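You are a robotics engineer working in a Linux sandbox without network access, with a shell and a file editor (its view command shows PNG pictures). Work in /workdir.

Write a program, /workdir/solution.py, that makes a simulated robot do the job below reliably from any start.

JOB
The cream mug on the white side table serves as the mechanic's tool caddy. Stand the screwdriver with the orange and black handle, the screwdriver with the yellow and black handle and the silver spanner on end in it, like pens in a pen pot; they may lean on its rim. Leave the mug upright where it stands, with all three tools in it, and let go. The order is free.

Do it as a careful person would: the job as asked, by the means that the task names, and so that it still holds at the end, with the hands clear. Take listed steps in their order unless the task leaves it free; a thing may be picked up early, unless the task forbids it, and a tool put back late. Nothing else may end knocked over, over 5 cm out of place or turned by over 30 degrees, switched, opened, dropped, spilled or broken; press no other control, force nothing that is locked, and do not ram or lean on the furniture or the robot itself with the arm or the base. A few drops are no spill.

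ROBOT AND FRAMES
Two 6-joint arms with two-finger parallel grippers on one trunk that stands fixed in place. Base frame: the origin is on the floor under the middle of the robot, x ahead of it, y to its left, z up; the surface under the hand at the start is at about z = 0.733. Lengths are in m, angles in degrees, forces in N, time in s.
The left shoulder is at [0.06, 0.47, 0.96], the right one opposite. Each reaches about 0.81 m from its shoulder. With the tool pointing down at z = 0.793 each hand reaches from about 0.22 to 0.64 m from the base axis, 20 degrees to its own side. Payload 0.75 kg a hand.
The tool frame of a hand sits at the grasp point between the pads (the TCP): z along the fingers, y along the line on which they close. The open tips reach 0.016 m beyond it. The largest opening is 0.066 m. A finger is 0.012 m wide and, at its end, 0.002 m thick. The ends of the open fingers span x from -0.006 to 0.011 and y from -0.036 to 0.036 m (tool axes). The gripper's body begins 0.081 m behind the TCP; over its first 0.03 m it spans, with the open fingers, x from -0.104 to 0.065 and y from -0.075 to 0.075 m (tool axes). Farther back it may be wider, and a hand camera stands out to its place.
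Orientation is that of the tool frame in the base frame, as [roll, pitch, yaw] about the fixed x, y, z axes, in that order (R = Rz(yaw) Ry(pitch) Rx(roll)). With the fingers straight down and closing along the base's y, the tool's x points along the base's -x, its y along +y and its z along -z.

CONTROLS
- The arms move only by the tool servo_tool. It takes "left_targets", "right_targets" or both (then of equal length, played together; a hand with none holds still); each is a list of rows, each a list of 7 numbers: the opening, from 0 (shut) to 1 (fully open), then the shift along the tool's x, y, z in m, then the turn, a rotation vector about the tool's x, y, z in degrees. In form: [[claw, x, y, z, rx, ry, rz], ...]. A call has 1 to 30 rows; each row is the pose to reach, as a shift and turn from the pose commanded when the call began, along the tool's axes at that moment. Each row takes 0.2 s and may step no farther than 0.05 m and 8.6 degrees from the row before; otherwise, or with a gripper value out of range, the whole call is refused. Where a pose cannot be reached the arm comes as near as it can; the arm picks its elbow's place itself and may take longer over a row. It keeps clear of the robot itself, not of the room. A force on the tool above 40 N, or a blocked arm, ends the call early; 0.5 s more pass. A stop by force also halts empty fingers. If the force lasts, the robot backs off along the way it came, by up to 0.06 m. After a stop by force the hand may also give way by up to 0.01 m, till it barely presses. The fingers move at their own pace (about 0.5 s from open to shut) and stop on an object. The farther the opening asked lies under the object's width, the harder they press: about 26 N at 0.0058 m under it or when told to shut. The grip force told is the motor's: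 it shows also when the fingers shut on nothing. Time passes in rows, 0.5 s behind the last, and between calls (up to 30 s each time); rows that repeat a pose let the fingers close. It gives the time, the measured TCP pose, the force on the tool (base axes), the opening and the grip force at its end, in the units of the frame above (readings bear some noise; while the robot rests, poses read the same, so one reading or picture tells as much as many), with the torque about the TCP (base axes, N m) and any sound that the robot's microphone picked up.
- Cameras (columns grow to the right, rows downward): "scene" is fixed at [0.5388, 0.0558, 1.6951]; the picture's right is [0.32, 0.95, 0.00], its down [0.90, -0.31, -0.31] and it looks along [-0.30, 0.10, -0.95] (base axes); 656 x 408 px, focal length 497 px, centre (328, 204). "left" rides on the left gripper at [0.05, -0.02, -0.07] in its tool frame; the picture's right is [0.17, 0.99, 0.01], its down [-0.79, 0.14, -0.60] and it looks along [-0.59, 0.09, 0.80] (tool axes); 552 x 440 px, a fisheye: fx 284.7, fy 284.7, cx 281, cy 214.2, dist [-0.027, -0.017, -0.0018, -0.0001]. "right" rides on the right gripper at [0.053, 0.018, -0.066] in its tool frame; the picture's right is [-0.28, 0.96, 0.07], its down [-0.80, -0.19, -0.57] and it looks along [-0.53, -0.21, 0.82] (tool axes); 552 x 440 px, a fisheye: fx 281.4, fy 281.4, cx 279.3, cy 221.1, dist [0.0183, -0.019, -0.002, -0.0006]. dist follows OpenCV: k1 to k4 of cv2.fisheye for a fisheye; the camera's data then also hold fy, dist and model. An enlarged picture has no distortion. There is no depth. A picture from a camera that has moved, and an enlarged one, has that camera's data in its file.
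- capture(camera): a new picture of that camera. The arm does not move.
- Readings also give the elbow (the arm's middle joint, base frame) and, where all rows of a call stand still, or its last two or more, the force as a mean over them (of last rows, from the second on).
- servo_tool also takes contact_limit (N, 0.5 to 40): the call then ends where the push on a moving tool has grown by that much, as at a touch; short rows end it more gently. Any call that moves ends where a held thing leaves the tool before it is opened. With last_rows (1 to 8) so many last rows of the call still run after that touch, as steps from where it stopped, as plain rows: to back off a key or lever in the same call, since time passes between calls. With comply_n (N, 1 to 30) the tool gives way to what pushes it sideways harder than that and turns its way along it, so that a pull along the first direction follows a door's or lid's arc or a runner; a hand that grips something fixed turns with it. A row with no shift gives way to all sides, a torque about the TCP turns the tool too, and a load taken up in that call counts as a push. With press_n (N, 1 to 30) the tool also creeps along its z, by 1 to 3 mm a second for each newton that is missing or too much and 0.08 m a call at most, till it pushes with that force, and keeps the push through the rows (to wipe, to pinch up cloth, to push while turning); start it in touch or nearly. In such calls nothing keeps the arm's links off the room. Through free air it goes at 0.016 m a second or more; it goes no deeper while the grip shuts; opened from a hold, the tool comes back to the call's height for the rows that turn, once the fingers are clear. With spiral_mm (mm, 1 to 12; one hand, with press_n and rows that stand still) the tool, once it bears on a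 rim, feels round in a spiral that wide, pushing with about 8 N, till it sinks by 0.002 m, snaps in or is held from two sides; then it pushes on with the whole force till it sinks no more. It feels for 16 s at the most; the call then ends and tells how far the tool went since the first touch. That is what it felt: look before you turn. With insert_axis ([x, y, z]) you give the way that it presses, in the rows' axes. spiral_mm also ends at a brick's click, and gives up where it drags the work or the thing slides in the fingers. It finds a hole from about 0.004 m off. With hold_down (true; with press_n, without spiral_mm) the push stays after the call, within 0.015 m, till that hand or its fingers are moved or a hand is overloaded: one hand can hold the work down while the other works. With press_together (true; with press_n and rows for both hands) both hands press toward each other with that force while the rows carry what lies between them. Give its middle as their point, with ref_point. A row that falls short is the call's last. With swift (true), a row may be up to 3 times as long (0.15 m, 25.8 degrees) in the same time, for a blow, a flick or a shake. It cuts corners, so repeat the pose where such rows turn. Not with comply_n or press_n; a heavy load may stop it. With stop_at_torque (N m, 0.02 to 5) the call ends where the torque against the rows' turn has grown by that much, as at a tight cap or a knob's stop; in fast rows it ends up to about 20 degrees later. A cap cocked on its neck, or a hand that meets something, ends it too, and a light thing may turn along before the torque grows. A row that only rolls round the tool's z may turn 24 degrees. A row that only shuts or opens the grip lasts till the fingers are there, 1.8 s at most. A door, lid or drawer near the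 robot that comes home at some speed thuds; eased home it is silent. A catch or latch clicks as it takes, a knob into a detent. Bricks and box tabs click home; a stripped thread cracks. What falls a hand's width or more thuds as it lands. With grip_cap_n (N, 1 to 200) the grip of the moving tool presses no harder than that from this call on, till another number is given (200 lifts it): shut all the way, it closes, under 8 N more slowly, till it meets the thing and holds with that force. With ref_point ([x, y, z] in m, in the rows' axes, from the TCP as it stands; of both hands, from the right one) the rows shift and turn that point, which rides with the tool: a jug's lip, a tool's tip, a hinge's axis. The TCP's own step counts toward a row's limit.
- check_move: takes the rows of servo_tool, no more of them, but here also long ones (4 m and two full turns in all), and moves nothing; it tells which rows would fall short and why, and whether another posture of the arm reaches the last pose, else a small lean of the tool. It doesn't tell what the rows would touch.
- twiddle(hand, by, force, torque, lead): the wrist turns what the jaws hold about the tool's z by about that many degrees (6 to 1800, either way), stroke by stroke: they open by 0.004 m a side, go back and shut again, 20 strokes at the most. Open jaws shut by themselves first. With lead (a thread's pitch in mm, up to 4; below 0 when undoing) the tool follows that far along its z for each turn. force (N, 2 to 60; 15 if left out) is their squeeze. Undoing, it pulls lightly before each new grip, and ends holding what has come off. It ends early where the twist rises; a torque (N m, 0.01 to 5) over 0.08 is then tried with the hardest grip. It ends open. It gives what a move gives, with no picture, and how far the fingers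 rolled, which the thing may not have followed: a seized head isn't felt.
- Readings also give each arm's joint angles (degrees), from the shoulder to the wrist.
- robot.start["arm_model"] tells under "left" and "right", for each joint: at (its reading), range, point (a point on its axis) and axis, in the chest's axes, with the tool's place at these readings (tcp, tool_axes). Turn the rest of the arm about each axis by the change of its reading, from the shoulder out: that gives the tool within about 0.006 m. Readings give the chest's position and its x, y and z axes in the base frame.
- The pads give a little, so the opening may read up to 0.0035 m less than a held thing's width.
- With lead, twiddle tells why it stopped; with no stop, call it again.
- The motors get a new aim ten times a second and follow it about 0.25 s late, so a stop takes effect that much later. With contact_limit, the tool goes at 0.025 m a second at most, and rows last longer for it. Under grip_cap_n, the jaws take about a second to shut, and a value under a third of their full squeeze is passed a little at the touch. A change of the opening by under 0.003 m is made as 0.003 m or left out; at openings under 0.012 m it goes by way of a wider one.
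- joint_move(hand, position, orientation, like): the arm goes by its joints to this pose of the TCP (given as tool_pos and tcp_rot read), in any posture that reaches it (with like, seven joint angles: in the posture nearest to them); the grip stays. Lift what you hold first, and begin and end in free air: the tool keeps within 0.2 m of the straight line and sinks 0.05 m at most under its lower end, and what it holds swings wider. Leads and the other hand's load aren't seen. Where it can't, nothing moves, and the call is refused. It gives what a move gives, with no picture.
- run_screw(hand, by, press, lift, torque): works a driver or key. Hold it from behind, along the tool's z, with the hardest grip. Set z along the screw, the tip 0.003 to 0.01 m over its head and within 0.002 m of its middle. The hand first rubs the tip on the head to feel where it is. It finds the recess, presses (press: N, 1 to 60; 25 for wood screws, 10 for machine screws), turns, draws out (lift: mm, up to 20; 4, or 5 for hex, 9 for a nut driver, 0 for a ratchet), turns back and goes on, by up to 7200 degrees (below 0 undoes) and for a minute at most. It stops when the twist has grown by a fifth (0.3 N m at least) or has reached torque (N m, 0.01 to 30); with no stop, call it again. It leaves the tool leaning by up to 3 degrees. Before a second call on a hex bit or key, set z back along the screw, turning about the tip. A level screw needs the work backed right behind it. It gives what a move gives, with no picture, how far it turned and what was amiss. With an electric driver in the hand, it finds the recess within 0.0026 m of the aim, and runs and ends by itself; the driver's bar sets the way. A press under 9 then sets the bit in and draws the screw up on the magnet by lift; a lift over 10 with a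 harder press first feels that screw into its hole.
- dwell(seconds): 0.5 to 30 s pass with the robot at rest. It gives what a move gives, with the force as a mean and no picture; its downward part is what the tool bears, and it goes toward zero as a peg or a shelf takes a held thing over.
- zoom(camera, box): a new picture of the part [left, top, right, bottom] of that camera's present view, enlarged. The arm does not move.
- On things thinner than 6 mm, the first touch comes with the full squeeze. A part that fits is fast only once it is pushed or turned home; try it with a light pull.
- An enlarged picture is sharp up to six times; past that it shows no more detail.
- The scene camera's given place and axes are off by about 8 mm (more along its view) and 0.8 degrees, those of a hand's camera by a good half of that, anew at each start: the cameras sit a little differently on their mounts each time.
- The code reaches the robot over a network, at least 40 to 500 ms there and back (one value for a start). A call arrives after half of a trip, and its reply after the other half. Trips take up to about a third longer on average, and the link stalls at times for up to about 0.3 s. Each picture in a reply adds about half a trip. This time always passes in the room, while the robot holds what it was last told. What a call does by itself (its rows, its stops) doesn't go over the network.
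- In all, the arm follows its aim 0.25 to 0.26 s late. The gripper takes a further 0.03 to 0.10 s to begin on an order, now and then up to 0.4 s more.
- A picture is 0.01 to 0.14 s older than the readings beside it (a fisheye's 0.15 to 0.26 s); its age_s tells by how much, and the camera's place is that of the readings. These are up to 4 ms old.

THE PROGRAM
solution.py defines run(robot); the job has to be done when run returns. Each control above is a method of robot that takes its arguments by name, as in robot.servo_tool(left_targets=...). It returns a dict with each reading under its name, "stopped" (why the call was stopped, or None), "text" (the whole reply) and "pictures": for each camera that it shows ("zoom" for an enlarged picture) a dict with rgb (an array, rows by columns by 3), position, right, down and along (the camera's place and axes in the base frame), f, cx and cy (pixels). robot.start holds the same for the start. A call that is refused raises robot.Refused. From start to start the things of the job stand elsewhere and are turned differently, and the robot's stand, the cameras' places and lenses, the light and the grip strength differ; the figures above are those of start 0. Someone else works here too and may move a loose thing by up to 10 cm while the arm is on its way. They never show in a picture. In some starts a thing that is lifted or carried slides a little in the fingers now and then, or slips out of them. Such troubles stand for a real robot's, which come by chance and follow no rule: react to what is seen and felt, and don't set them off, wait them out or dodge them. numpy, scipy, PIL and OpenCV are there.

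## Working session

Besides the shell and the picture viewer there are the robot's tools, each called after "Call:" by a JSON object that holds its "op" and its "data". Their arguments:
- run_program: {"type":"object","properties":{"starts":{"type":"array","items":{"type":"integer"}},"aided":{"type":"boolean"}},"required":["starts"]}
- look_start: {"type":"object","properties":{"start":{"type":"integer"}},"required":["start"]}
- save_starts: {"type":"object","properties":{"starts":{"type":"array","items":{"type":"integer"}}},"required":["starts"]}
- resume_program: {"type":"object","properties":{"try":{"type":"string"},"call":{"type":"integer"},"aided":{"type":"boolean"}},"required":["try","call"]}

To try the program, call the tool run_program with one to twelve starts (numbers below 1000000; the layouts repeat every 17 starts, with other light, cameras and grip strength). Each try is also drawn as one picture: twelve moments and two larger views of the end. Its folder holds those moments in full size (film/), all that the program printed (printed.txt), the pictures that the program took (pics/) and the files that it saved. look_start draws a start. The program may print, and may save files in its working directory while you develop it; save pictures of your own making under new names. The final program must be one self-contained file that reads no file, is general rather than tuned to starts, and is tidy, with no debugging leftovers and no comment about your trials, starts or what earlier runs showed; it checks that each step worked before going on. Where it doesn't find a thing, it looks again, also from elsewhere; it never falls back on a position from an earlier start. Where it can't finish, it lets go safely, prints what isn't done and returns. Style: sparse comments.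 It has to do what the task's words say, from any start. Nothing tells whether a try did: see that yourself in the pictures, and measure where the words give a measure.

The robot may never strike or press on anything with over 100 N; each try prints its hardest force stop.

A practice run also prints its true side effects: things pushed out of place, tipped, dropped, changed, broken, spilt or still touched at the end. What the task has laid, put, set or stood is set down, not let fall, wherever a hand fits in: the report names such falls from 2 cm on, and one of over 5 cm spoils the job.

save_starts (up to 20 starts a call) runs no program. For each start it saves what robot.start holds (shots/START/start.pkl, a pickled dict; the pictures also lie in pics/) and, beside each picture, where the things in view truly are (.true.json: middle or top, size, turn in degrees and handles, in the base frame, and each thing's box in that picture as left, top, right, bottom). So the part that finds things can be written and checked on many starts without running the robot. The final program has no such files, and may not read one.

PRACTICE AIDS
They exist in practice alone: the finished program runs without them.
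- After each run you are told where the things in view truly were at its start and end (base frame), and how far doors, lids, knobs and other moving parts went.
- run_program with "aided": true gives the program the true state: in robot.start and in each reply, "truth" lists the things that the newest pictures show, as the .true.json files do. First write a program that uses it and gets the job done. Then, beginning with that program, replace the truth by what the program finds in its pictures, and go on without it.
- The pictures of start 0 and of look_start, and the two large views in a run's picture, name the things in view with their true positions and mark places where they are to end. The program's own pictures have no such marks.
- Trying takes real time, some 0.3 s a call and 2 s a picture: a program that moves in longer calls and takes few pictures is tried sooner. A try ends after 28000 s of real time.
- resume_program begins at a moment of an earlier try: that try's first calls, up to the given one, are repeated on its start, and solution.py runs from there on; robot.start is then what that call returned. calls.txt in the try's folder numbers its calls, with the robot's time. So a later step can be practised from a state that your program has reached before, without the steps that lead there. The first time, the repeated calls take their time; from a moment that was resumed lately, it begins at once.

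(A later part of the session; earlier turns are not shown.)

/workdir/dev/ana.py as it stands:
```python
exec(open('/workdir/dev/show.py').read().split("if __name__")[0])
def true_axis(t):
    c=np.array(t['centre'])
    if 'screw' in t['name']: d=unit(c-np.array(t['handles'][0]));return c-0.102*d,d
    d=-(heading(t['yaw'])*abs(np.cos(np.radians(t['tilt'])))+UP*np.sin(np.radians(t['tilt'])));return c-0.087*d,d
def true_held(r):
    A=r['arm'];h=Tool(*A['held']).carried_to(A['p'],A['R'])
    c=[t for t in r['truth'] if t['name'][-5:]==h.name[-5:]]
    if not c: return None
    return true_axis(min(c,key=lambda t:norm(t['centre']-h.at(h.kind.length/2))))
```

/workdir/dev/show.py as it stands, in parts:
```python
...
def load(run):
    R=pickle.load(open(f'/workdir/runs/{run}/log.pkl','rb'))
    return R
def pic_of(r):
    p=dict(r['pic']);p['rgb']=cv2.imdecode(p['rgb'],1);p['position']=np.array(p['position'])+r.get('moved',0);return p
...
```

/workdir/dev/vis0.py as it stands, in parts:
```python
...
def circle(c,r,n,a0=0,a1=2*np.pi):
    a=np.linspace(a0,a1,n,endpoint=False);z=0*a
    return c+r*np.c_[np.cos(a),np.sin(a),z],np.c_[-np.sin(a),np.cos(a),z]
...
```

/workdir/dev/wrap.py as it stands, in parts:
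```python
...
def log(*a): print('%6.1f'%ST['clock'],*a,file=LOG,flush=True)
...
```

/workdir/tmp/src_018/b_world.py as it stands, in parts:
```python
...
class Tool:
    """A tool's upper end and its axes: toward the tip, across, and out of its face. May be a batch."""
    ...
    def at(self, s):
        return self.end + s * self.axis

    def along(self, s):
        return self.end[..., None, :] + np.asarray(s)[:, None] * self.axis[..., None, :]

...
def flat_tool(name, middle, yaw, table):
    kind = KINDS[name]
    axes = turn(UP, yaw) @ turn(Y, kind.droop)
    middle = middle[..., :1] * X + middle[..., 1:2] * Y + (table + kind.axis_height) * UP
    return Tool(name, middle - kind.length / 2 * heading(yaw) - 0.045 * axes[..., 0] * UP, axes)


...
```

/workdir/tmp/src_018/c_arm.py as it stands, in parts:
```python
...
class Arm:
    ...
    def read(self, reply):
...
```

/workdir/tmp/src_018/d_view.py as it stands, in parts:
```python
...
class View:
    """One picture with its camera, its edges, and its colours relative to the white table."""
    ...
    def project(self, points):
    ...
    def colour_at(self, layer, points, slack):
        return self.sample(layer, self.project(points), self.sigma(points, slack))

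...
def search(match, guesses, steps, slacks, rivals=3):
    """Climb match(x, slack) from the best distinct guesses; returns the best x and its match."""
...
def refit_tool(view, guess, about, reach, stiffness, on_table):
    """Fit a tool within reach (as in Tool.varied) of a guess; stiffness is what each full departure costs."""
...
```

Call:
{"op": "run_program", "data": {"starts": [400,401,402,403,404,405,406,407,408,409,410,411]}}

```text
start 400: the program ran to its end; ended at 215 s after 118 calls; force stops 0; side effects: none; picture: runs/018_start400/film.png
truly, at the start (base frame, m): cross screwdriver middle [0.296, -0.032, 0.744], turned -117.0 degrees; rod pot top [0.549, 0.093, 0.736], turned 51.0 degrees; cross screwdriver middle [0.481, -0.091, 0.744], turned -35.0 degrees; spanner middle [0.418, 0.246, 0.733], turned 121.0 degrees; mug middle [0.56, 0.107, 0.776], turned 51.0 degrees
truly, at the end (base frame, m): cross screwdriver middle [0.563, 0.103, 0.826], turned -152.0 degrees; rod pot top [0.549, 0.093, 0.736], turned 51.0 degrees; cross screwdriver middle [0.531, 0.109, 0.826], turned -84.0 degrees; spanner middle [0.559, 0.074, 0.809], turned -70.0 degrees
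Setback: the spanner is not where it was
All three tools stand in the mug.

start 401: the program ran to its end; ended at 274 s after 137 calls; force stops 0; side effects: none; picture: runs/018_start401/film.png
truly, at the start (base frame, m): cross screwdriver middle [0.297, 0.096, 0.742], turned -55.0 degrees; rod pot top [0.309, 0.283, 0.734], turned 180.0 degrees; cross screwdriver middle [0.509, 0.047, 0.742], turned 157.0 degrees; spanner middle [0.325, 0.439, 0.731], turned -12.0 degrees; mug middle [0.291, 0.284, 0.774], turned 180.0 degrees
truly, at the end (base frame, m): cross screwdriver middle [0.317, 0.268, 0.824], turned 107.0 degrees; cross screwdriver middle [0.329, 0.289, 0.824], turned 157.0 degrees; spanner middle [0.291, 0.273, 0.807], turned -159.0 degrees
Setback: the orange screwdriver is not where it was
All three tools stand in the mug.

start 402: the program ran to its end; ended at 249 s after 127 calls; force stops 0; side effects: none; picture: runs/018_start402/film.png
truly, at the start (base frame, m): cross screwdriver middle [0.417, -0.072, 0.745], turned 82.0 degrees; rod pot top [0.423, 0.27, 0.737], turned 144.0 degrees; cross screwdriver middle [0.517, -0.065, 0.745], turned -96.0 degrees; spanner middle [0.591, 0.462, 0.734], turned 175.0 degrees; mug middle [0.408, 0.28, 0.777], turned 144.0 degrees
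truly, at the end (base frame, m): cross screwdriver middle [0.431, 0.251, 0.826], turned 143.0 degrees; rod pot top [0.423, 0.27, 0.737], turned 144.0 degrees; cross screwdriver middle [0.415, 0.27, 0.832], turned 18.0 degrees; spanner middle [0.419, 0.248, 0.81], turned -112.0 degrees
All three tools stand in the mug.

start 403: the program ran to its end; ended at 208 s after 103 calls; force stops 0; side effects: none; picture: runs/018_start403/film.png
truly, at the start (base frame, m): cross screwdriver middle [0.288, 0.026, 0.75], turned 113.0 degrees; rod pot top [0.492, 0.148, 0.742], turned -100.0 degrees; cross screwdriver middle [0.537, -0.01, 0.75], turned 179.0 degrees; spanner middle [0.504, 0.251, 0.738], turned -14.0 degrees; mug middle [0.489, 0.13, 0.782], turned -100.0 degrees
truly, at the end (base frame, m): cross screwdriver middle [0.503, 0.161, 0.832], turned -146.0 degrees; rod pot top [0.491, 0.148, 0.742], turned -100.0 degrees; cross screwdriver middle [0.531, 0.078, 0.75], turned 169.0 degrees; spanner middle [0.504, 0.251, 0.738], turned -14.0 degrees
Setback: stopped in row 5 (right hand): the held thing left the tool; the commanded pose is now the measured one
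Setback: stopped in row 5 (right hand): the held thing left the tool; the commanded pose is now the measured one
Setback: stopped in row 5 (right hand): the held thing left the tool; the commanded pose is now the measured one
Setback: stopped in row 6 (right hand): the held thing left the tool; the commanded pose is now the measured one
Setback: no further tool is within reach
Setback: no further tool is within reach
Setback: no further tool is within reach
Setback: no further tool is within reach
Setback: no further tool is within reach
Setback: no further tool is within reach
Not done: not seen in the mug: spanner, orange screwdriver

start 404: the program ran to its end; ended at 299 s after 156 calls; force stops 0; side effects: none; picture: runs/018_start404/film.png
truly, at the start (base frame, m): cross screwdriver middle [0.266, -0.005, 0.756], turned 170.0 degrees; rod pot top [0.24, 0.229, 0.748], turned 29.0 degrees; cross screwdriver middle [0.546, 0.031, 0.756], turned 41.0 degrees; spanner middle [0.528, 0.366, 0.745], turned -43.0 degrees; mug middle [0.255, 0.237, 0.788], turned 29.0 degrees
truly, at the end (base frame, m): cross screwdriver middle [0.217, 0.218, 0.834], turned 41.0 degrees; rod pot top [0.238, 0.231, 0.748], turned 29.0 degrees; cross screwdriver middle [0.251, 0.236, 0.842], turned 154.0 degrees; spanner middle [0.239, 0.209, 0.821], turned -79.0 degrees
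Setback: the spanner is not where it was
Setback: the yellow screwdriver lies askew in the fingers
Setback: stopped in row 19 (left hand): the held thing left the tool; the commanded pose is now the measured one
All three tools stand in the mug.

start 405: the program ran to its end; ended at 314 s after 151 calls; force stops 0; side effects: none; picture: runs/018_start405/film.png
truly, at the start (base frame, m): cross screwdriver middle [0.349, -0.056, 0.755], turned -88.0 degrees; rod pot top [0.338, 0.249, 0.747], turned 137.0 degrees; cross screwdriver middle [0.539, -0.004, 0.755], turned 41.0 degrees; spanner middle [0.518, 0.192, 0.744], turned 151.0 degrees; mug middle [0.325, 0.261, 0.787], turned 137.0 degrees
truly, at the end (base frame, m): cross screwdriver middle [0.356, 0.28, 0.837], turned -144.0 degrees; rod pot top [0.338, 0.249, 0.747], turned 137.0 degrees; cross screwdriver middle [0.355, 0.251, 0.837], turned 172.0 degrees; spanner middle [0.336, 0.227, 0.82], turned -108.0 degrees
Setback: the spanner is not where it was
Setback: stopped in row 5 (left hand): the held thing left the tool; the commanded pose is now the measured one
All three tools stand in the mug.

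start 406: the program ran to its end; ended at 192 s after 110 calls; force stops 0; side effects: none; picture: runs/018_start406/film.png
truly, at the start (base frame, m): cross screwdriver middle [0.259, 0.054, 0.757], turned -85.0 degrees; rod pot top [0.305, 0.235, 0.749], turned 83.0 degrees; cross screwdriver middle [0.58, 0.061, 0.757], turned -52.0 degrees; spanner middle [0.464, 0.455, 0.746], turned -2.0 degrees; mug middle [0.307, 0.253, 0.789], turned 83.0 degrees
truly, at the end (base frame, m): cross screwdriver middle [0.294, 0.221, 0.839], turned 51.0 degrees; rod pot top [0.305, 0.235, 0.749], turned 83.0 degrees; cross screwdriver middle [0.3, 0.264, 0.84], turned -27.0 degrees; spanner middle [0.319, 0.219, 0.822], turned -43.0 degrees
All three tools stand in the mug.

start 407: the program ran to its end; ended at 255 s after 128 calls; force stops 0; side effects: none; picture: runs/018_start407/film.png
truly, at the start (base frame, m): cross screwdriver middle [0.379, -0.066, 0.756], turned 103.0 degrees; rod pot top [0.468, 0.214, 0.747], turned -177.0 degrees; cross screwdriver middle [0.507, -0.157, 0.756], turned 79.0 degrees; spanner middle [0.522, 0.356, 0.744], turned 24.0 degrees; mug middle [0.45, 0.214, 0.788], turned -177.0 degrees
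truly, at the end (base frame, m): cross screwdriver middle [0.487, 0.211, 0.837], turned 149.0 degrees; rod pot top [0.469, 0.215, 0.747], turned -177.0 degrees; cross screwdriver middle [0.464, 0.234, 0.838], turned -112.0 degrees; spanner middle [0.467, 0.193, 0.821], turned -109.0 degrees
All three tools stand in the mug.

start 408: the program ran to its end; ended at 266 s after 133 calls; force stops 0; side effects: none; picture: runs/018_start408/film.png
truly, at the start (base frame, m): cross screwdriver middle [0.399, -0.02, 0.749], turned -167.0 degrees; rod pot top [0.405, 0.3, 0.74], turned 152.0 degrees; cross screwdriver middle [0.506, 0.2, 0.749], turned 164.0 degrees; spanner middle [0.319, 0.448, 0.737], turned 143.0 degrees; mug middle [0.389, 0.308, 0.781], turned 152.0 degrees
truly, at the end (base frame, m): cross screwdriver middle [0.423, 0.303, 0.831], turned 172.0 degrees; rod pot top [0.405, 0.3, 0.74], turned 153.0 degrees; cross screwdriver middle [0.39, 0.31, 0.831], turned -7.0 degrees; spanner middle [0.397, 0.28, 0.813], turned -111.0 degrees
Setback: the orange screwdriver lies askew in the fingers
All three tools stand in the mug.

start 409: the program ran to its end; ended at 204 s after 110 calls; force stops 0; side effects: none; picture: runs/018_start409/film.png
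truly, at the start (base frame, m): cross screwdriver middle [0.371, -0.106, 0.747], turned -81.0 degrees; rod pot top [0.574, 0.154, 0.739], turned -100.0 degrees; cross screwdriver middle [0.462, -0.047, 0.747], turned 84.0 degrees; spanner middle [0.452, 0.319, 0.735], turned -53.0 degrees; mug middle [0.57, 0.137, 0.779], turned -100.0 degrees
truly, at the end (base frame, m): cross screwdriver middle [0.568, 0.137, 0.829], turned 80.0 degrees; rod pot top [0.574, 0.154, 0.739], turned -100.0 degrees; cross screwdriver middle [0.553, 0.163, 0.828], turned 17.0 degrees; spanner middle [0.595, 0.159, 0.812], turned 24.0 degrees
All three tools stand in the mug.

start 410: the program ran to its end; ended at 318 s after 143 calls; force stops 0; side effects: none; picture: runs/018_start410/film.png
truly, at the start (base frame, m): cross screwdriver middle [0.277, 0.099, 0.741], turned -14.0 degrees; rod pot top [0.27, 0.273, 0.732], turned -141.0 degrees; cross screwdriver middle [0.52, 0.021, 0.741], turned 93.0 degrees; spanner middle [0.488, 0.36, 0.729], turned 23.0 degrees; mug middle [0.256, 0.261, 0.773], turned -141.0 degrees
truly, at the end (base frame, m): cross screwdriver middle [0.283, 0.26, 0.822], turned 126.0 degrees; rod pot top [0.271, 0.273, 0.732], turned -141.0 degrees; cross screwdriver middle [0.263, 0.289, 0.825], turned -19.0 degrees; spanner middle [0.257, 0.256, 0.805], turned -138.0 degrees
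Setback: stopped in row 5 (right hand): the held thing left the tool; the commanded pose is now the measured one
All three tools stand in the mug.

start 411: the program ran to its end; ended at 229 s after 126 calls; force stops 0; side effects: none; picture: runs/018_start411/film.png
truly, at the start (base frame, m): cross screwdriver middle [0.278, -0.031, 0.754], turned -162.0 degrees; rod pot top [0.368, 0.247, 0.746], turned 177.0 degrees; cross screwdriver middle [0.452, -0.088, 0.754], turned -66.0 degrees; spanner middle [0.503, 0.198, 0.743], turned 135.0 degrees; mug middle [0.35, 0.248, 0.786], turned 177.0 degrees
truly, at the end (base frame, m): cross screwdriver middle [0.355, 0.238, 0.838], turned 16.0 degrees; rod pot top [0.368, 0.247, 0.746], turned 177.0 degrees; cross screwdriver middle [0.386, 0.252, 0.837], turned 162.0 degrees; spanner middle [0.356, 0.229, 0.819], turned -120.0 degrees
Setback: stopped in row 5 (left hand): the held thing left the tool; the commanded pose is now the measured one
All three tools stand in the mug.
```

```bash
cd /workdir && grep -v "standing" runs/018_start403/log.txt | cut -c1-170 | head -230
```

```text
   0.0 SURVEY
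   6.7   pic 0 survey capture scene
   6.7     mug 0.84 [488.8 161.1 735. ]
   6.7   pic 1 survey/close_up zoom scene
   6.7     handle -100
   6.7     lying spanne 0.49 [708.9 252.  737. ] 86
   6.7     lying yellow 0.82 [286.9  40.2 745.2] 113
   6.7     lying orange 0.82 [533.4   5.5 745.2] 178
   6.7 PICK left yellow screwdriver s0.047 A pitch 4 roll 16 sw 0
  14.2   travel left [ -54   47   63  -16   76 -162] err [ 5.7  3.9 -4.2] w 0.066
  14.2   pic 2 pick capture left
  14.2     fit yellow 0.73 moved [-16.   12.7  -3.6] hand [31.8 19.7 91.8] tip [-124.5   29.8  102.2]
  15.7   line left [318.4 -18.8 811.5] err [ 0.5  1.9 -0.9] q [ -56   53   55  -16   76 -168] F [-15.9, 23.8, 2.5] w 0.066
  16.7   line left [314.7 -21.7 795.6] err [ 1.2 -0.1 -1.5] q [ -57   54   56  -17   73 -168] F [4.5, -4.7, 5.6] w 0.066
  16.7   pic 3 pick capture left
  16.7     fit yellow 0.82 moved [ 3.4 -8.6  1.7] hand [-1.4 -6.4 46.9] tip [-158.2   -8.3   54.4]
  17.8   line left [317.8 -17.3 783.6] err [-0.7 -0.4 -0.1] q [ -57   54   57  -16   72 -166] F [3.7, -6.6, 4.7] w 0.055
  19.0   line left [313.6 -20.5 765.8] err [ 1.1 -1.7  0. ] q [ -57   57   56  -17   71 -166] F [-14.2, 23.1, 5.3] w 0.055
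  21.9   press moved [-1.3 -1.8 -8.3] F [-13.9, 25.3, 9.9] z 757.5
  24.1   grip (0.0,) 0.0329 z 756.0
  24.1   correct [ 0.4 -6.4  1.6]
  25.7   line left [313.1 -25.  796. ] err [ 1.9 -4.   1.6] q [ -57   55   54  -16   74 -167] F [-2.6, 2.6, -9.6] w 0.0329
  25.7 INSERT left
  25.7   pic 4 insert capture left
  25.7     fit yellow 0.80 moved [-0.6 -0.1  1.6] hand [-2.7 -0.1  7.6] tip [-159.6    1.7   12.7]
  25.7   way cost 0.0 az 30 lean 30 entry tip [ -2.3  -1.3 108. ] seated tip [-22.5 -13.    0. ]
  36.5   travel left [-51  28  65  67  80 114] err [-1.2  1.4 -3.3] w 0.0324
  36.5   pic 5 insert capture left
  36.5     fit yellow 0.77 moved [-0.3 -0.4  2.5] hand [-2.5 -0.5  5.1] tip [-159.     0.7   17. ]
  36.5     rim 0.86 change [ 2.7 -3.3  3.6] rim [492.3 151.9 833.1] tilt [-1.4 -0.4]
  38.7   line left [ 530.7  172.7 1096.3] err [-2.5  1.   3.1] q [-52  28  65  67  80  89] F [-14.4, 20.0, -7.9] w 0.0322
  41.5   line left [ 530.7  172.7 1006.3] err [ 0.2  0.1 -0.6] q [-51  33  76  70  74  75] F [1.3, -4.7, 4.3] w 0.0322
  41.5   pic 6 insert capture left
  41.5     fit yellow 0.79 moved [ 1.   0.4 -0.1] hand [-3.5 -0.1  5.3] tip [-159.2    0.6   25.7]
  41.5     rim 0.54 change [-0.9 -0.8 -3.5] rim [491.5 151.1 829.6] tilt [-2.6 -0.3]
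  43.8   line left [ 521.4  166.9 1000.3] err [-1.5  0.3 -2.1] q [-53  33  77  69  75  73] F [14.0, -16.4, -3.2] w 0.0322
  46.0   line left [507.9 159.1 946.3] err [ 2.3 -0.8  1.5] q [-54  36  81  72  73  65] F [3.0, -3.2, 5.5] w 0.0322
  46.0   pic 7 insert capture left
  46.0     fit yellow 0.80 moved [ 0.1 -0.5 -0.8] hand [-3.6 -0.6  6. ] tip [-158.2   -0.4   33.4]
  46.0     rim 0.36 change [-2.   1.8  1.7] rim [489.5 152.9 831.3] tilt [-2.5 -0.8]
  46.0     off axis 11.7
  47.6   line left [499.3 155.8 944. ] err [0.4 0.2 1.1] q [-55  36  82  72  75  63] F [3.6, -2.4, 4.7] w 0.0322
  49.4   line left [496. 154. 914.] err [-0.  -0.3  0.2] q [-56  39  83  73  73  59] F [2.1, -3.6, 5.1] w 0.0322
  51.9   press moved [  0.9  -1.8 -16.3] F [-0.6, -0.1, 9.3] z 897.9
  51.9   pic 8 insert capture left
  51.9     fit yellow 0.77 moved [-0.3 -0.5  0.9] hand [-3.4 -1.1  5.1] tip [-157.6    0.2   35.1]
  51.9     off axis 21.4
  55.0   grip (0.0622,) 0.0623 z 888.7
  55.7   line left [495.4 152.5 888.7] err [ 0.  -0.1 -0. ] q [-56  42  84  74  72  56] F [-1.2, 4.6, 3.5] w 0.0623
  57.9   line left [446.8 126.5 912.6] err [-3.4  1.5 -6.9] q [-63  39  86  69  77  56] F [10.0, -17.4, -7.9] w 0.0623
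  57.9 SURVEY
  64.3   pic 9 survey capture scene
  64.3     mug 0.72 [488.7 154.3 736. ]
  64.3   pic 10 survey/close_up zoom scene
  64.3     handle -100
  64.3     lying spanne 0.49 [707.7 237.8 738.6] 86
  64.3     lying yellow 0.57 [521.4 195.1 746.8] -144
  64.3     lying orange 0.82 [533.4  -1.  746.8] 178
  64.3 PICK right orange screwdriver s0.087 B pitch -24 roll -16 sw -0
  72.5   travel right [ 53  42  75 -23  36  73] err [ 4.5 -3.7 -1.3] w 0.066
  72.5   pic 11 pick capture right
  72.5     fit orange 0.83 moved [-0.7  4.4 -2.7] hand [-31.4 -11.2 115.9] tip [74.6 -9.2 66.5]
  74.8   line right [539.9 -25.6 814.6] err [-0.2 -3.8 -2. ] q [ 46  53  59 -16  40  61] F [-18.3, -17.2, 2.9] w 0.066
  75.7   line right [541.3 -20.3 796. ] err [1.3 0.3 1.2] q [ 46  56  56 -17  39  62] F [-14.8, -16.7, 6.1] w 0.066
  75.7   pic 12 pick capture right
  75.7     fit orange 1.05 moved [-2.5  1.  -0.1] hand [17.5 -1.7 51.5] tip [124.6  -1.1   4.5]
  77.0   line right [544.6 -17.5 782.5] err [-2.2 -0.1 -2.2] q [ 46  58  54 -16  39  62] F [-16.3, -19.0, 4.8] w 0.055
  78.2   line right [545.9 -12.5 764.7] err [1.5 0.3 1.3] q [ 46  62  51 -17  38  63] F [-16.7, -17.7, 5.9] w 0.055
  81.2   press moved [ 2.9  5.8 -5.3] F [-17.4, -19.3, 9.9] z 760.7
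  83.6   grip (0.0,) 0.0255 z 757.3
  83.6   correct [ 1.6 -2.8  1.2]
  85.8   STOP servo_tool stopped in row 5 (right hand): the held thing left the tool; the commanded pose is now the measured one
  85.8   line right [550.6  -6.3 797.3] err [-0.7  0.3 -1.2] q [ 47  60  49 -17  42  63] F [-14.6, -14.6, 1.0] w 0.0
  85.8 SETBACK stopped in row 5 (right hand): the held thing left the tool; the commanded pose is now the measured one pick
  88.0   grip (0.03,) 0.03 z 797.3
  89.7   line right [541.8 -28.5 821.3] err [-1.  -0.4 -6.4] q [ 46  52  59 -15  39  61] F [14.4, 16.6, -8.1] w 0.03
  89.7 SURVEY
  94.9   pic 13 survey capture scene
  94.9     mug 0.72 [489.9 151.  737.6]
  94.9   pic 14 survey/close_up zoom scene
  94.9     handle -100
  94.9     lying spanne 0.49 [708.1 226.1 739.7] 86
  94.9     lying yellow 0.56 [523. 192. 748.] -144
  94.9     lying orange 0.83 [533.1   1.9 748. ] 176
  94.9 PICK right orange screwdriver s0.087 A pitch -24 roll -23 sw 0
 105.0   travel right [  45   43   67  -11   35 -120] err [ 4.5 -2.   1. ] w 0.066
 105.0   pic 15 pick capture right
 105.0     fit orange 0.87 moved [-5.6  3.4 -3.3] hand [-46.6  18.5 121.8] tip [-153.    14.6   73.5]
 106.4   line right [539.  -45.9 849.2] err [-0.5 -3.2 -4.8] q [  43   44   70  -11   31 -119] F [1.3, 2.4, 5.6] w 0.066
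 107.8   line right [544.3 -23.3 795.2] err [ 1.9 -0.1  1.6] q [  45   53   63  -14   30 -115] F [-14.9, -13.9, 4.9] w 0.066
 107.8   pic 16 pick capture right
 107.8     fit orange 0.87 moved [ 1.9 -5.5 -1.5] hand [-23.6  -3.7  53.9] tip [-130.    -4.4    5.3]
 109.1   line right [544.2 -12.2 780.6] err [-1.  -0.3 -0.6] q [  46   57   59  -15   30 -114] F [-15.4, -18.1, 3.9] w 0.055
 110.3   line right [545.8  -5.1 763.5] err [-0.1  1.6  1.2] q [  46   60   56  -16   30 -113] F [-14.6, -16.4, 7.1] w 0.055
 113.3   press moved [ 4.1  7.7 -4.8] F [-19.1, -20.3, 10.7] z 759.9
 115.8   grip (0.0,) 0.0226 z 765.4
 115.8   correct [ 2.1  0.9 -0.7]
 118.2   STOP servo_tool stopped in row 5 (right hand): the held thing left the tool; the commanded pose is now the measured one
 118.2   line right [547.9  12.2 805.4] err [-0.5 -3.3 -0.9] q [  47   57   54  -14   33 -114] F [5.0, 6.6, 0.0] w 0.0
 118.2 SETBACK stopped in row 5 (right hand): the held thing left the tool; the commanded pose is now the measured one pick
 120.6   grip (0.03,) 0.03 z 804.3
 122.1   line right [540.6 -27.7 817.7] err [-0.8 -0.9 -5. ] q [  45   50   65  -13   30 -116] F [16.6, 16.7, -7.2] w 0.03
 122.1 SURVEY
 128.7   pic 17 survey capture scene
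 128.7     mug 0.72 [492.3 152.2 736.6]
 128.7   pic 18 survey/close_up zoom scene
 128.7     handle -100
 128.7     lying spanne 0.50 [712.6 247.9 739. ] 86
 128.7     lying yellow 0.56 [524.8 192.8 747.3] -144
 128.7     lying orange 0.82 [545.6  19.3 747.3] 163
 128.7 PICK right orange screwdriver s0.087 A pitch -24 roll -30 sw 0
 139.0   travel right [ 47  40  67 -20  36 -98] err [ 0.  -0.4  0.2] w 0.066
 139.0   pic 19 pick capture right
 139.0     fit orange 0.87 moved [-1.5  2.6 -5. ] hand [-61.2  44.4 154.5] tip [-167.8   41.8  106.4]
 140.8   line right [524.8 -56.7 874.8] err [ 0.1 -3.2 -6.1] q [ 45  38  80 -25  27 -93] F [14.3, 15.6, -5.8] w 0.066
 143.0   line right [543.9 -12.6 792.2] err [-0.3  1.2  1. ] q [ 47  54  63 -29  27 -88] F [-13.9, -17.1, 4.5] w 0.066
 143.0   pic 20 pick capture right
 143.0     fit orange 0.88 moved [-0.4  1.1  3.6] hand [-15.8   0.4  51.9] tip [-122.8   -1.1    4.7]
 144.4   line right [546.3  -7.  783.6] err [ 0.3 -0.3  0.4] q [ 47  57  60 -29  28 -87] F [-8.3, -11.6, 6.5] w 0.055
 145.6   line right [550.1   1.5 767.6] err [-0.6 -0.3  0.2] q [ 48  60  56 -29  28 -87] F [-13.9, -17.4, 5.5] w 0.055
 148.5   press moved [ 5.   8.2 -4.9] F [-18.2, -21.1, 10.5] z 762.9
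 151.3   grip (0.0,) 0.0259 z 757.3
 151.3   correct [ 0.4 -2.1  0.9]
 153.5   STOP servo_tool stopped in row 5 (right hand): the held thing left the tool; the commanded pose is now the measured one
 153.5   line right [553.3   9.1 797.3] err [-0.6 -1.8 -3.9] q [ 48  59  54 -27  32 -89] F [9.3, 11.6, 0.0] w 0.0
 153.5 SETBACK stopped in row 5 (right hand): the held thing left the tool; the commanded pose is now the measured one pick
 155.7   grip (0.03,) 0.0306 z 793.4
 157.5   line right [538.  -25.5 818.6] err [-0.1 -2.1 -6.6] q [ 47  50  69 -29  27 -87] F [16.7, 18.2, -6.3] w 0.0306
 157.5 SURVEY
 163.7   pic 21 survey capture scene
 163.7     mug 0.71 [492.5 149.9 737.5]
 163.7   pic 22 survey/close_up zoom scene
 163.7     handle -100
 163.7     lying spanne 0.49 [710.6 224.7 740. ] 86
 163.7     lying yellow 0.58 [524.9 190.4 748.2] -144
 163.7     lying orange 0.83 [544.   13.9 748.2] 161
 163.7 PICK right orange screwdriver s0.087 A pitch -13 roll -30 sw 0
 174.1   travel right [  42   45   64    0   37 -116] err [ 6.6 -3.9 -1.4] w 0.066
 174.1   pic 23 pick capture right
 174.1     fit orange 0.84 moved [ 1.9  0.6 -6.3] hand [-46.2  19.4 125.9] tip [-160.2   17.3   99.9]
 175.6   line right [528.9 -41.2 840.3] err [-0.8 -2.6 -4. ] q [  43   44   71   -2   31 -114] F [18.2, 16.2, -6.0] w 0.066
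 177.3   line right [541.  -16.1 792.3] err [-0.4  1.7  2.2] q [  44   54   61   -4   30 -111] F [-14.4, -15.1, 4.9] w 0.066
 177.3   pic 24 pick capture right
 177.3     fit orange 0.86 moved [-1.8  3.   1.8] hand [-7.2  4.5 55.7] tip [-121.1    2.5   28.9]
 178.9   line right [544.3 -12.9 782. ] err [-2.  -1.9 -1.2] q [  44   56   59   -5   31 -109] F [-16.7, -18.0, 4.2] w 0.055
 180.1   line right [548.5  -4.5 766. ] err [-0.9  1.4 -0.3] q [  44   61   54   -4   32 -109] F [-17.5, -18.2, 5.2] w 0.055
 183.0   press moved [ 3.   5.6 -3.2] F [-19.4, -20.2, 9.5] z 762.5
 185.0   grip (0.0,) 0.0254 z 759.8
 185.0   correct [-0.5 -1.7 -1. ]
 186.6   line right [550.2   2.3 799.8] err [-1.7  0.1 -2.4] q [  44   59   51   -3   37 -110] F [17.2, 16.8, -10.1] w 0.0254
 186.6 LAY right
 189.0   STOP servo_tool stopped in row 6 (right hand): the held thing left the tool; the commanded pose is now the measured one
 189.0 SETBACK stopped in row 6 (right hand): the held thing left the tool; the commanded pose is now the measured one lay_down/travel
 189.0 SURVEY
 194.8   pic 25 survey capture scene
 194.8     mug 0.71 [492.1 148.4 736.7]
 194.8   pic 26 survey/close_up zoom scene
 194.8     handle -100
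 194.8     lying spanne 0.50 [711.8 237.  738.9] 86
 194.8     lying yellow 0.57 [524.9 189.4 747.1] -144
 194.8     lying orange 0.81 [531.3  79.3 747.1] 170
 194.8 SETBACK no further tool is within reach 
 194.8 SURVEY
 194.8   pic 27 survey capture scene
 194.8     mug 0.72 [492.2 148.4 736.6]
 194.8   pic 28 survey/close_up zoom scene
 194.8     handle -100
 194.8     lying spanne 0.50 [712.1 239.7 738.9] 86
 194.8     lying yellow 0.57 [524.9 189.3 747.1] -144
 194.8     lying orange 0.81 [532.1  79.1 747.1] 170
 194.8 SETBACK no further tool is within reach 
 194.8 SURVEY
 194.8   pic 29 survey capture scene
 194.8     mug 0.72 [492.1 148.4 736.7]
 194.8   pic 30 survey/close_up zoom scene
 194.8     handle -100
 194.8     lying spanne 0.49 [712.9 251.4 738.9] 86
 194.8     lying yellow 0.56 [525.  189.1 747.1] -144
 194.8     lying orange 0.81 [532.   79.1 747.1] 170
 194.8 SETBACK no further tool is within reach 
 194.8 SURVEY
 194.8   pic 31 survey capture scene
 194.8     mug 0.72 [492.2 148.5 736.5]
 194.8   pic 32 survey/close_up zoom scene
 194.8     handle -100
 194.8     lying spanne 0.50 [712.4 244.6 738.9] 86
 194.8     lying yellow 0.57 [524.9 188.8 747.1] -144
 194.8     lying orange 0.81 [531.4  79.3 747.1] 170
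 194.8 SETBACK no further tool is within reach 
 194.8 SURVEY
 194.8   pic 33 survey capture scene
 194.8     mug 0.72 [492.1 148.3 736.7]
 194.8   pic 34 survey/close_up zoom scene
 194.8     handle -100
 194.8     lying spanne 0.49 [711.9 238.9 738.9] 86
 194.8     lying yellow 0.57 [525.  189.3 747.1] -144
 194.8     lying orange 0.81 [531.3  79.2 747.1] 170
 194.8 SETBACK no further tool is within reach 
 194.8 SURVEY
 194.8   pic 35 survey capture scene
 194.8     mug 0.72 [492.1 148.4 736.8]
 194.8   pic 36 survey/close_up zoom scene
 194.8     handle -100
 194.8     lying spanne 0.49 [710.5 224.2 738.9] 86
 194.8     lying yellow 0.57 [524.9 189.2 747.1] -144
 194.8     lying orange 0.81 [532.1  79.1 747.1] 170
 194.8 SETBACK no further tool is within reach 
 194.8 real 419
```

View /workdir/runs/018_start403/film.png

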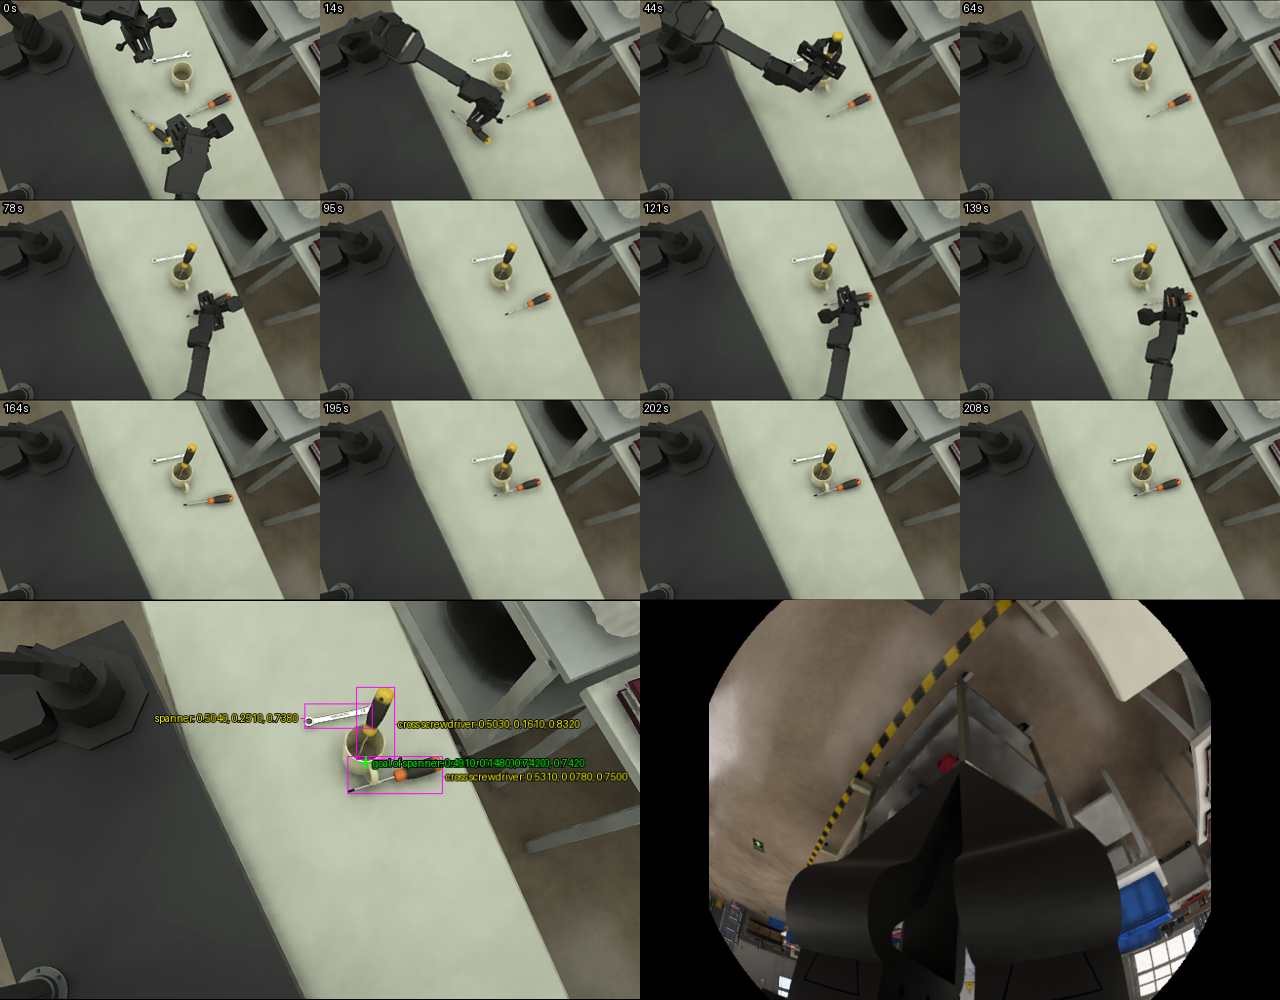

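```bash
cd /workdir && cat > tmp/t21.py <<'E'
exec(open('/workdir/dev/ana.py').read())
R=load('018_start403');r=R[0];p=pic_of(r);v=View(p,r['white'])
im=cv2.resize(p['rgb'][...,::-1],None,fx=2,fy=2,interpolation=cv2.INTER_CUBIC)
f=r['fits'][1];t=Tool(*f[1:4])
for u in v.project(t.along([0,0.174]))*2+0.5: cv2.circle(im,tuple(u.astype(int)),4,(0,255,0),1)
lay=np.vstack([cv2.cvtColor((v.layers[k]*255).astype(np.uint8),cv2.COLOR_GRAY2BGR) for k in('table','busy')])
cv2.imwrite('tmp/a.png',np.hstack([im,lay]))
g=flat_tool('spanner',np.array([0.501,0.265,0]),166,0.733)
t,val=refit_tool(v,g,0.087,np.array([.015,.015,.01,5,1]),np.zeros(5),True);print(t.at(.087),val)
beside = np.concatenate([t.along([0.02, 0.06, 0.1, 0.14]) + side * t.axes[..., None, :, 1] for side in (0.03, -0.03)], -2)
print(v.colour_at('table',beside,0.001))
E
python tmp/t21.py
```

```text
[0.5064 0.2724 0.714 ] 0.6322374461577966
[1.     0.4725 1.     1.     1.     1.     1.     1.    ]
```

View /workdir/tmp/a.png

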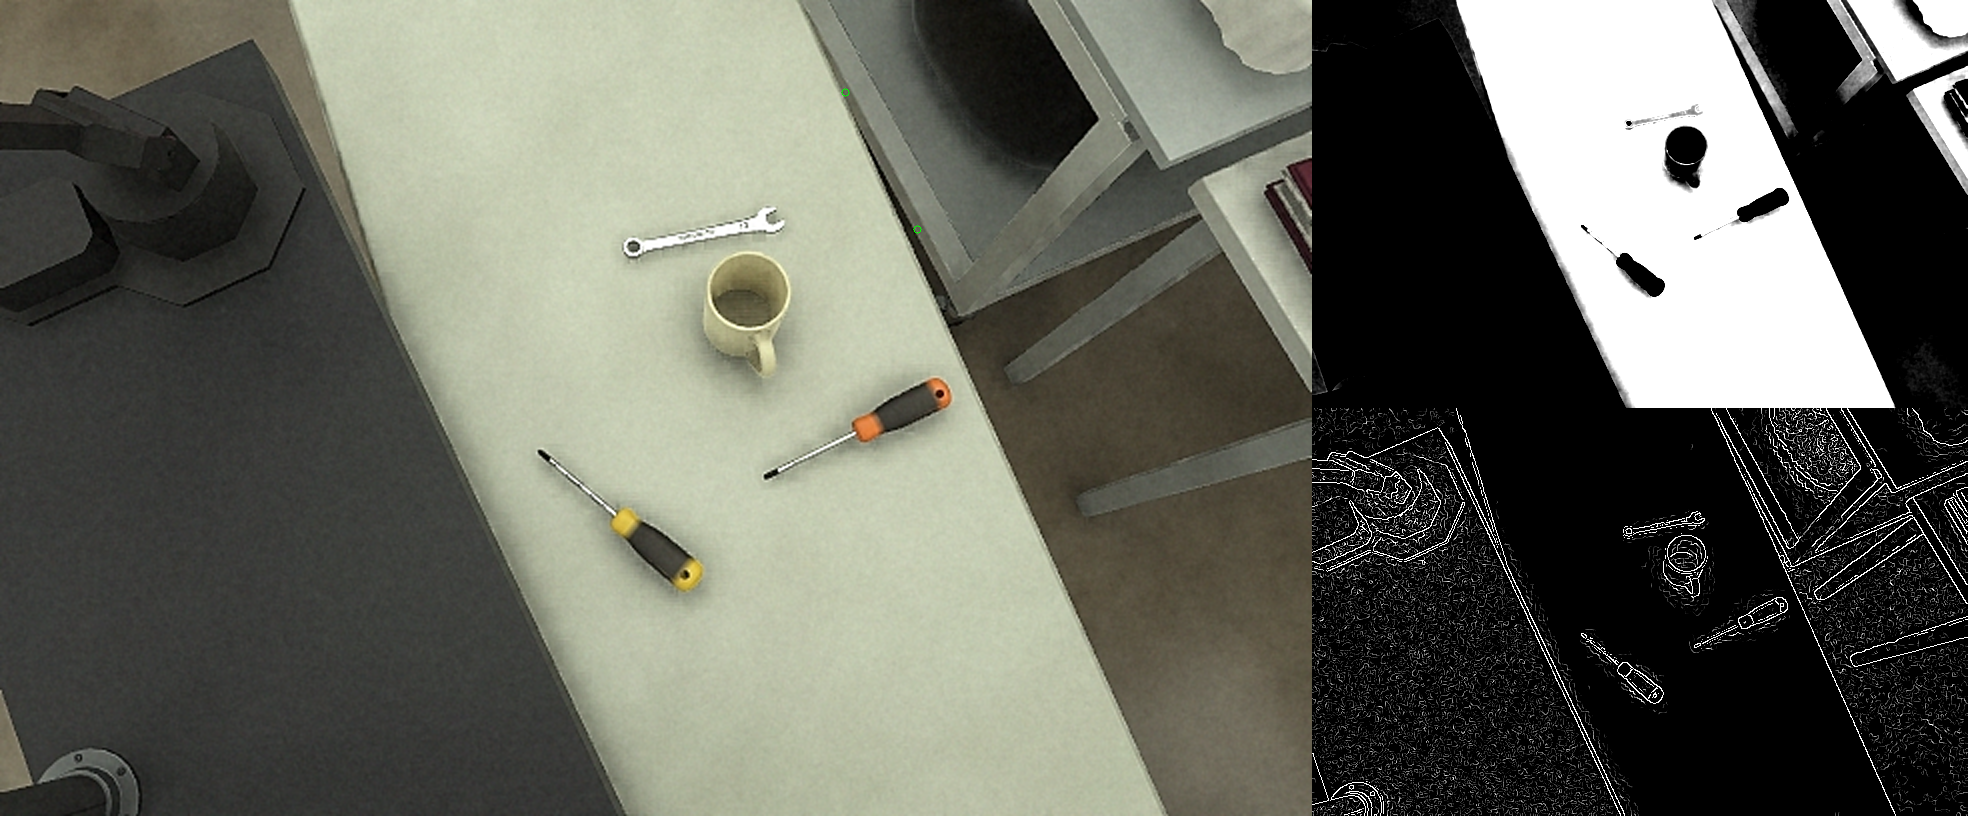

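```bash
cd /workdir && python - <<'E'
import glob,re,collections
for f in sorted(glob.glob('/workdir/runs/00[6-9]_*/log.txt')+glob.glob('/workdir/runs/01*/log.txt')):
    T=open(f).read().split('PICK ')
    for t in T[1:]:
        t=t.split('SURVEY')[0]
        if 'screwdriver s0.047' in t or 'spanner s' in t: continue
        w=re.search(r'grip \(0.0,\) ([\d.]+)',t);s=re.search(r'SETBACK (.*)',t);q=re.findall(r'line \w+ (\[.*?\]) err .*? q (\[.*?\])[^\n]*\n[^\n]*press',t)
        print(f[14:-8],t.split('\n')[0],w and w.group(1),q[:1],s and s.group(1)[:50]+' '+s.group(1).split()[-1])
E
python - <<'E'
import pickle,glob
s=pickle.load(open(sorted(glob.glob('/workdir/shots/*/start.pkl'))[0],'rb'))
print([(j['range']) for j in s['arm_model']['left']['joints']] if 'joints' in s['arm_model']['left'] else s['arm_model']['left'])
print(len(glob.glob('/workdir/shots/*')))
E
```

```text
007_start7 left yellow screwdriver s0.063 A pitch 4 roll 23 sw 0 None [('[228.7 110.8 744.7]', '[ -57   41   95  -18   61 -125]')] the fingers did not get round the yellow screwdriv pick
008_start10 left orange screwdriver s0.087 A pitch -24 roll 8 sw 0 0.0263 [('[520.6  41.4 757.6]', '[-44  54  68   4  31 156]')] None
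008_start11 right orange screwdriver s0.087 A pitch -13 roll 8 sw 0 0.0261 [('[516.  -54.9 756.4]', '[ 41  57  58   6  48 134]')] None
008_start12 right orange screwdriver s0.087 A pitch -24 roll -16 sw 0 0.0257 [('[547.9 -13.5 763.9]', '[  46   62   51  -17   39 -117]')] None
008_start2 left yellow screwdriver s0.087 A pitch -3 roll 0 sw 0 0.0251 [('[262.3  97.9 749. ]', '[-59  37  99  -6  49 -41]')] None
010_start104 left yellow screwdriver s0.087 A pitch -3 roll 0 sw 0 0.0247 [('[262.8  97.8 747.4]', '[-60  38  98  -6  48 -41]')] None
010_start106 left yellow screwdriver s0.030 A pitch 17 roll 0 sw 0 0.0318 [('[327.3 185.  767. ]', '[-43  34 101 -10  56 150]')] None
010_start107 left yellow screwdriver s0.087 A pitch 4 roll 8 sw 0 0.0257 [('[462.4  86.1 752.9]', '[-46  56  60   9  64  -3]')] stopped in row 5 (left hand): the held thing left  pick
012_start10 left orange screwdriver s0.087 A pitch -24 roll 8 sw 0 0.027 [('[522.   41.1 755.7]', '[-43  54  67   3  31 157]')] None
012_start11 right orange screwdriver s0.087 A pitch -13 roll 8 sw 0 0.0262 [('[515.5 -57.6 753.7]', '[ 41  57  58   7  47 134]')] None
013_start206 left yellow screwdriver s0.087 A pitch -13 roll 0 sw 0 0.0248 [('[264.   98.2 749.3]', '[-56  42  91 -13  60 -34]')] None
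013_start208 left yellow screwdriver s0.063 A pitch 4 roll 0 sw 0 0.0262 [('[345.1  91.8 786.1]', '[-53  38  88  -1  55 134]')] None
013_start211 left yellow screwdriver s0.063 A pitch 4 roll 23 sw 0 0.031 [('[231.5 114.2 756. ]', '[ -56   40   96  -18   63 -124]')] None
014_start214 left orange screwdriver s0.087 A pitch -24 roll 8 sw 0 0.028 [('[521.5  41.7 756.8]', '[-43  54  67   4  30 156]')] None
014_start215 right orange screwdriver s0.087 A pitch -13 roll 8 sw 0 0.0263 [('[516.1 -56.6 753.8]', '[ 41  57  58   6  47 135]')] None
014_start216 right orange screwdriver s0.087 A pitch -24 roll -16 sw 0 0.025 [('[547.3 -13.2 762.9]', '[  46   61   52  -17   38 -118]')] None
014_start223 left yellow screwdriver s0.087 A pitch -3 roll 0 sw 0 0.025 [('[261.3  97.8 746.7]', '[-59  37  99  -6  48 -41]')] None
014_start231 left orange screwdriver s0.087 A pitch -24 roll 8 sw 0 0.0281 [('[521.2  41.4 755.6]', '[-44  54  66   4  31 157]')] None
015_start214 left orange screwdriver s0.087 A pitch -24 roll 8 sw 0 0.027 [('[521.5  41.8 756.4]', '[-43  54  67   3  31 157]')] None
015_start214 left yellow screwdriver s0.017 A pitch 11 roll 30 sw -20 None [('[236.6 208.4 761.5]', '[-69  30 108  22  68 -94]')] the fingers did not get round the yellow screwdriv pick
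015_start214 left yellow screwdriver s0.017 A pitch 11 roll 30 sw -20 None [('[235.7 208.9 761.1]', '[-69  30 109  22  67 -94]')] the fingers did not get round the yellow screwdriv pick
015_start214 left yellow screwdriver s0.017 A pitch 4 roll 30 sw -20 None [('[238.8 209.  762.5]', '[-66  32 107  16  68 -89]')] the fingers did not get round the yellow screwdriv pick
015_start214 left yellow screwdriver s0.017 A pitch 4 roll 30 sw -20 None [('[239.  209.7 761.8]', '[-66  32 107  17  68 -89]')] the fingers did not get round the yellow screwdriv pick
015_start214 left yellow screwdriver s0.017 A pitch 4 roll 30 sw -20 None [('[239.2 209.6 762.2]', '[-66  32 107  16  68 -89]')] the fingers did not get round the yellow screwdriv pick
015_start214 left yellow screwdriver s0.017 A pitch -3 roll 30 sw -20 0.0275 [('[243.  204.2 763. ]', '[-60  37 103   8  70 -88]')] stopped in row 16 (left hand): the held thing left lay_down/travel
016_start300 right orange screwdriver s0.087 A pitch -13 roll 8 sw 0 0.0262 [('[516.9 -55.4 751.8]', '[ 40  58  58   7  47 134]')] None
016_start300 left orange screwdriver s0.087 A pitch -3 roll -8 sw 0 0.0246 [('[481.4 169.2 743.9]', '[-33  55  64  -7  70  13]')] None
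016_start301 right orange screwdriver s0.087 B pitch -24 roll -16 sw -0 0.0255 [('[546.  -12.9 765.9]', '[ 46  62  51 -18  40  64]')] None
016_start305 right orange screwdriver s0.017 A pitch 39 roll -16 sw 0 0.0251 [('[591.1 -76.9 775.9]', '[ 31  58  59  37  35 -85]')] the fingers missed the orange screwdriver pick pick
016_start305 right orange screwdriver s0.030 A pitch 39 roll -16 sw 0 0.0331 [('[596.5 -64.7 775.7]', '[ 31  62  51  35  39 -84]')] None
016_start306 left yellow screwdriver s0.017 A pitch -13 roll 23 sw 0 0.0252 [('[694.9 208.2 770.2]', '[-20  70  31 -10  52 146]')] the fingers missed the yellow screwdriver pick pick
016_start306 left yellow screwdriver s0.030 A pitch -13 roll 16 sw 0 0.0311 [('[681.8 201.7 765.9]', '[-22  70  30  -3  58 143]')] stopped in row 3 (left hand): the force on the too lay_down/travel
016_start308 left yellow screwdriver s0.087 A pitch -3 roll 0 sw 0 0.025 [('[260.6  97.4 752. ]', '[-60  37  99  -6  49 -41]')] None
016_start309 right orange screwdriver s0.030 A pitch 32 roll 8 sw 0 0.0331 [('[522.  -19.5 773.3]', '[44 55 62 -1 33 17]')] None
016_start310 left yellow screwdriver s0.017 A pitch 11 roll -8 sw 0 0.0243 [('[358.4 109.1 769.4]', '[-53  34 100  10  37 -89]')] the fingers missed the yellow screwdriver pick pick
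016_start310 left yellow screwdriver s0.017 A pitch 11 roll -8 sw 0 0.0242 [('[355.7 113.5 769.3]', '[-53  34 101   9  36 -83]')] the fingers missed the yellow screwdriver pick pick
016_start310 left yellow screwdriver s0.030 A pitch 23 roll 0 sw 0 0.0318 [('[366.4 119.1 763.5]', '[ -57   38   96   27   46 -100]')] None
016_start316 left yellow screwdriver s0.017 A pitch 11 roll 0 sw 0 0.0257 [('[446.5 121.3 755.8]', '[-39  51  70  -8  62 113]')] the fingers missed the yellow screwdriver pick pick
016_start316 left yellow screwdriver s0.017 A pitch 4 roll 8 sw 0 0.0241 [('[443.7 124.6 758.9]', '[-41  44  83  -3  46 108]')] the fingers missed the yellow screwdriver pick pick
016_start316 left yellow screwdriver s0.017 A pitch 17 roll 0 sw 0 0.0248 [('[447.5 120.3 756. ]', '[-37  53  66 -14  67 117]')] the fingers missed the yellow screwdriver pick pick
016_start316 left yellow screwdriver s0.017 A pitch 17 roll 8 sw 0 0.0267 [('[452.3 117.  761.1]', '[-36  49  72 -19  59 127]')] None
016_start316 left orange screwdriver s0.087 A pitch -24 roll 0 sw 0 0.0271 [('[524.8  43.3 752.3]', '[-46  57  61  20  39 140]')] None
018_start401 left orange screwdriver s0.087 A pitch -24 roll 8 sw 0 0.0281 [('[521.   40.8 755.6]', '[-44  54  66   4  31 157]')] None
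018_start402 right orange screwdriver s0.087 A pitch -13 roll 8 sw 0 0.0265 [('[516.6 -55.7 754.7]', '[ 41  57  57   6  48 135]')] None
018_start403 right orange screwdriver s0.087 B pitch -24 roll -16 sw -0 0.0255 [('[545.9 -12.5 764.7]', '[ 46  62  51 -17  38  63]')] stopped in row 5 (right hand): the held thing left pick
018_start403 right orange screwdriver s0.087 A pitch -24 roll -23 sw 0 0.0226 [('[545.8  -5.1 763.5]', '[  46   60   56  -16   30 -113]')] stopped in row 5 (right hand): the held thing left pick
018_start403 right orange screwdriver s0.087 A pitch -24 roll -30 sw 0 0.0259 [('[550.1   1.5 767.6]', '[ 48  60  56 -29  28 -87]')] stopped in row 5 (right hand): the held thing left pick
018_start403 right orange screwdriver s0.087 A pitch -13 roll -30 sw 0 0.0254 [('[548.5  -4.5 766. ]', '[  44   61   54   -4   32 -109]')] stopped in row 6 (right hand): the held thing left lay_down/travel
018_start410 left yellow screwdriver s0.087 A pitch -13 roll 0 sw 0 0.0248 [('[261.9  98.1 750. ]', '[-56  42  92 -13  60 -34]')] None
018_start410 right orange screwdriver s0.017 A pitch 23 roll -16 sw 0 0.0283 [('[543.9 -65.8 764.1]', '[ 36  57  57  19  45 -84]')] None
{'at': [4.74, -17.88, 0.0, 111.25, -0.11, 87.13, 4.71], 'range': [[-175.0, 175.0], [-104.0, 70.0], [0.0, 0.0], [2.0, 178.0], [-175.0, 175.0], [-105.0, 126.0], [-175.0, 175.0]], 'point': [[0.06, 0.47, -0.0481], [0.06, 0.47, 0.0], [0.06, 0.47, 0.0], [0.0247, 0.4729, 0.3038], [0.2237, 0.4564, 0.292], [0.3232, 0.4482, 0.2861], [0.3222, 0.4484, 0.1814]], 'axis': [[0.0, 0.0, -1.0], [0.0827, 0.9966, 0.0], [0.0, 0.0, 0.0], [0.0827, 0.9966, 0.0], [-0.9948, 0.0825, 0.0589], [0.0828, 0.9966, 0.0019], [0.0086, -0.0026, 1.0]], 'slides': [False, False, False, False, False, False, False], 'tcp': [0.3215, 0.4487, 0.0864],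 'tool_axes': [[-1.0, -0.0001, 0.0078], [-0.0001, 1.0, 0.0026], [-0.0078, 0.0026, -1.0]]}
40
```

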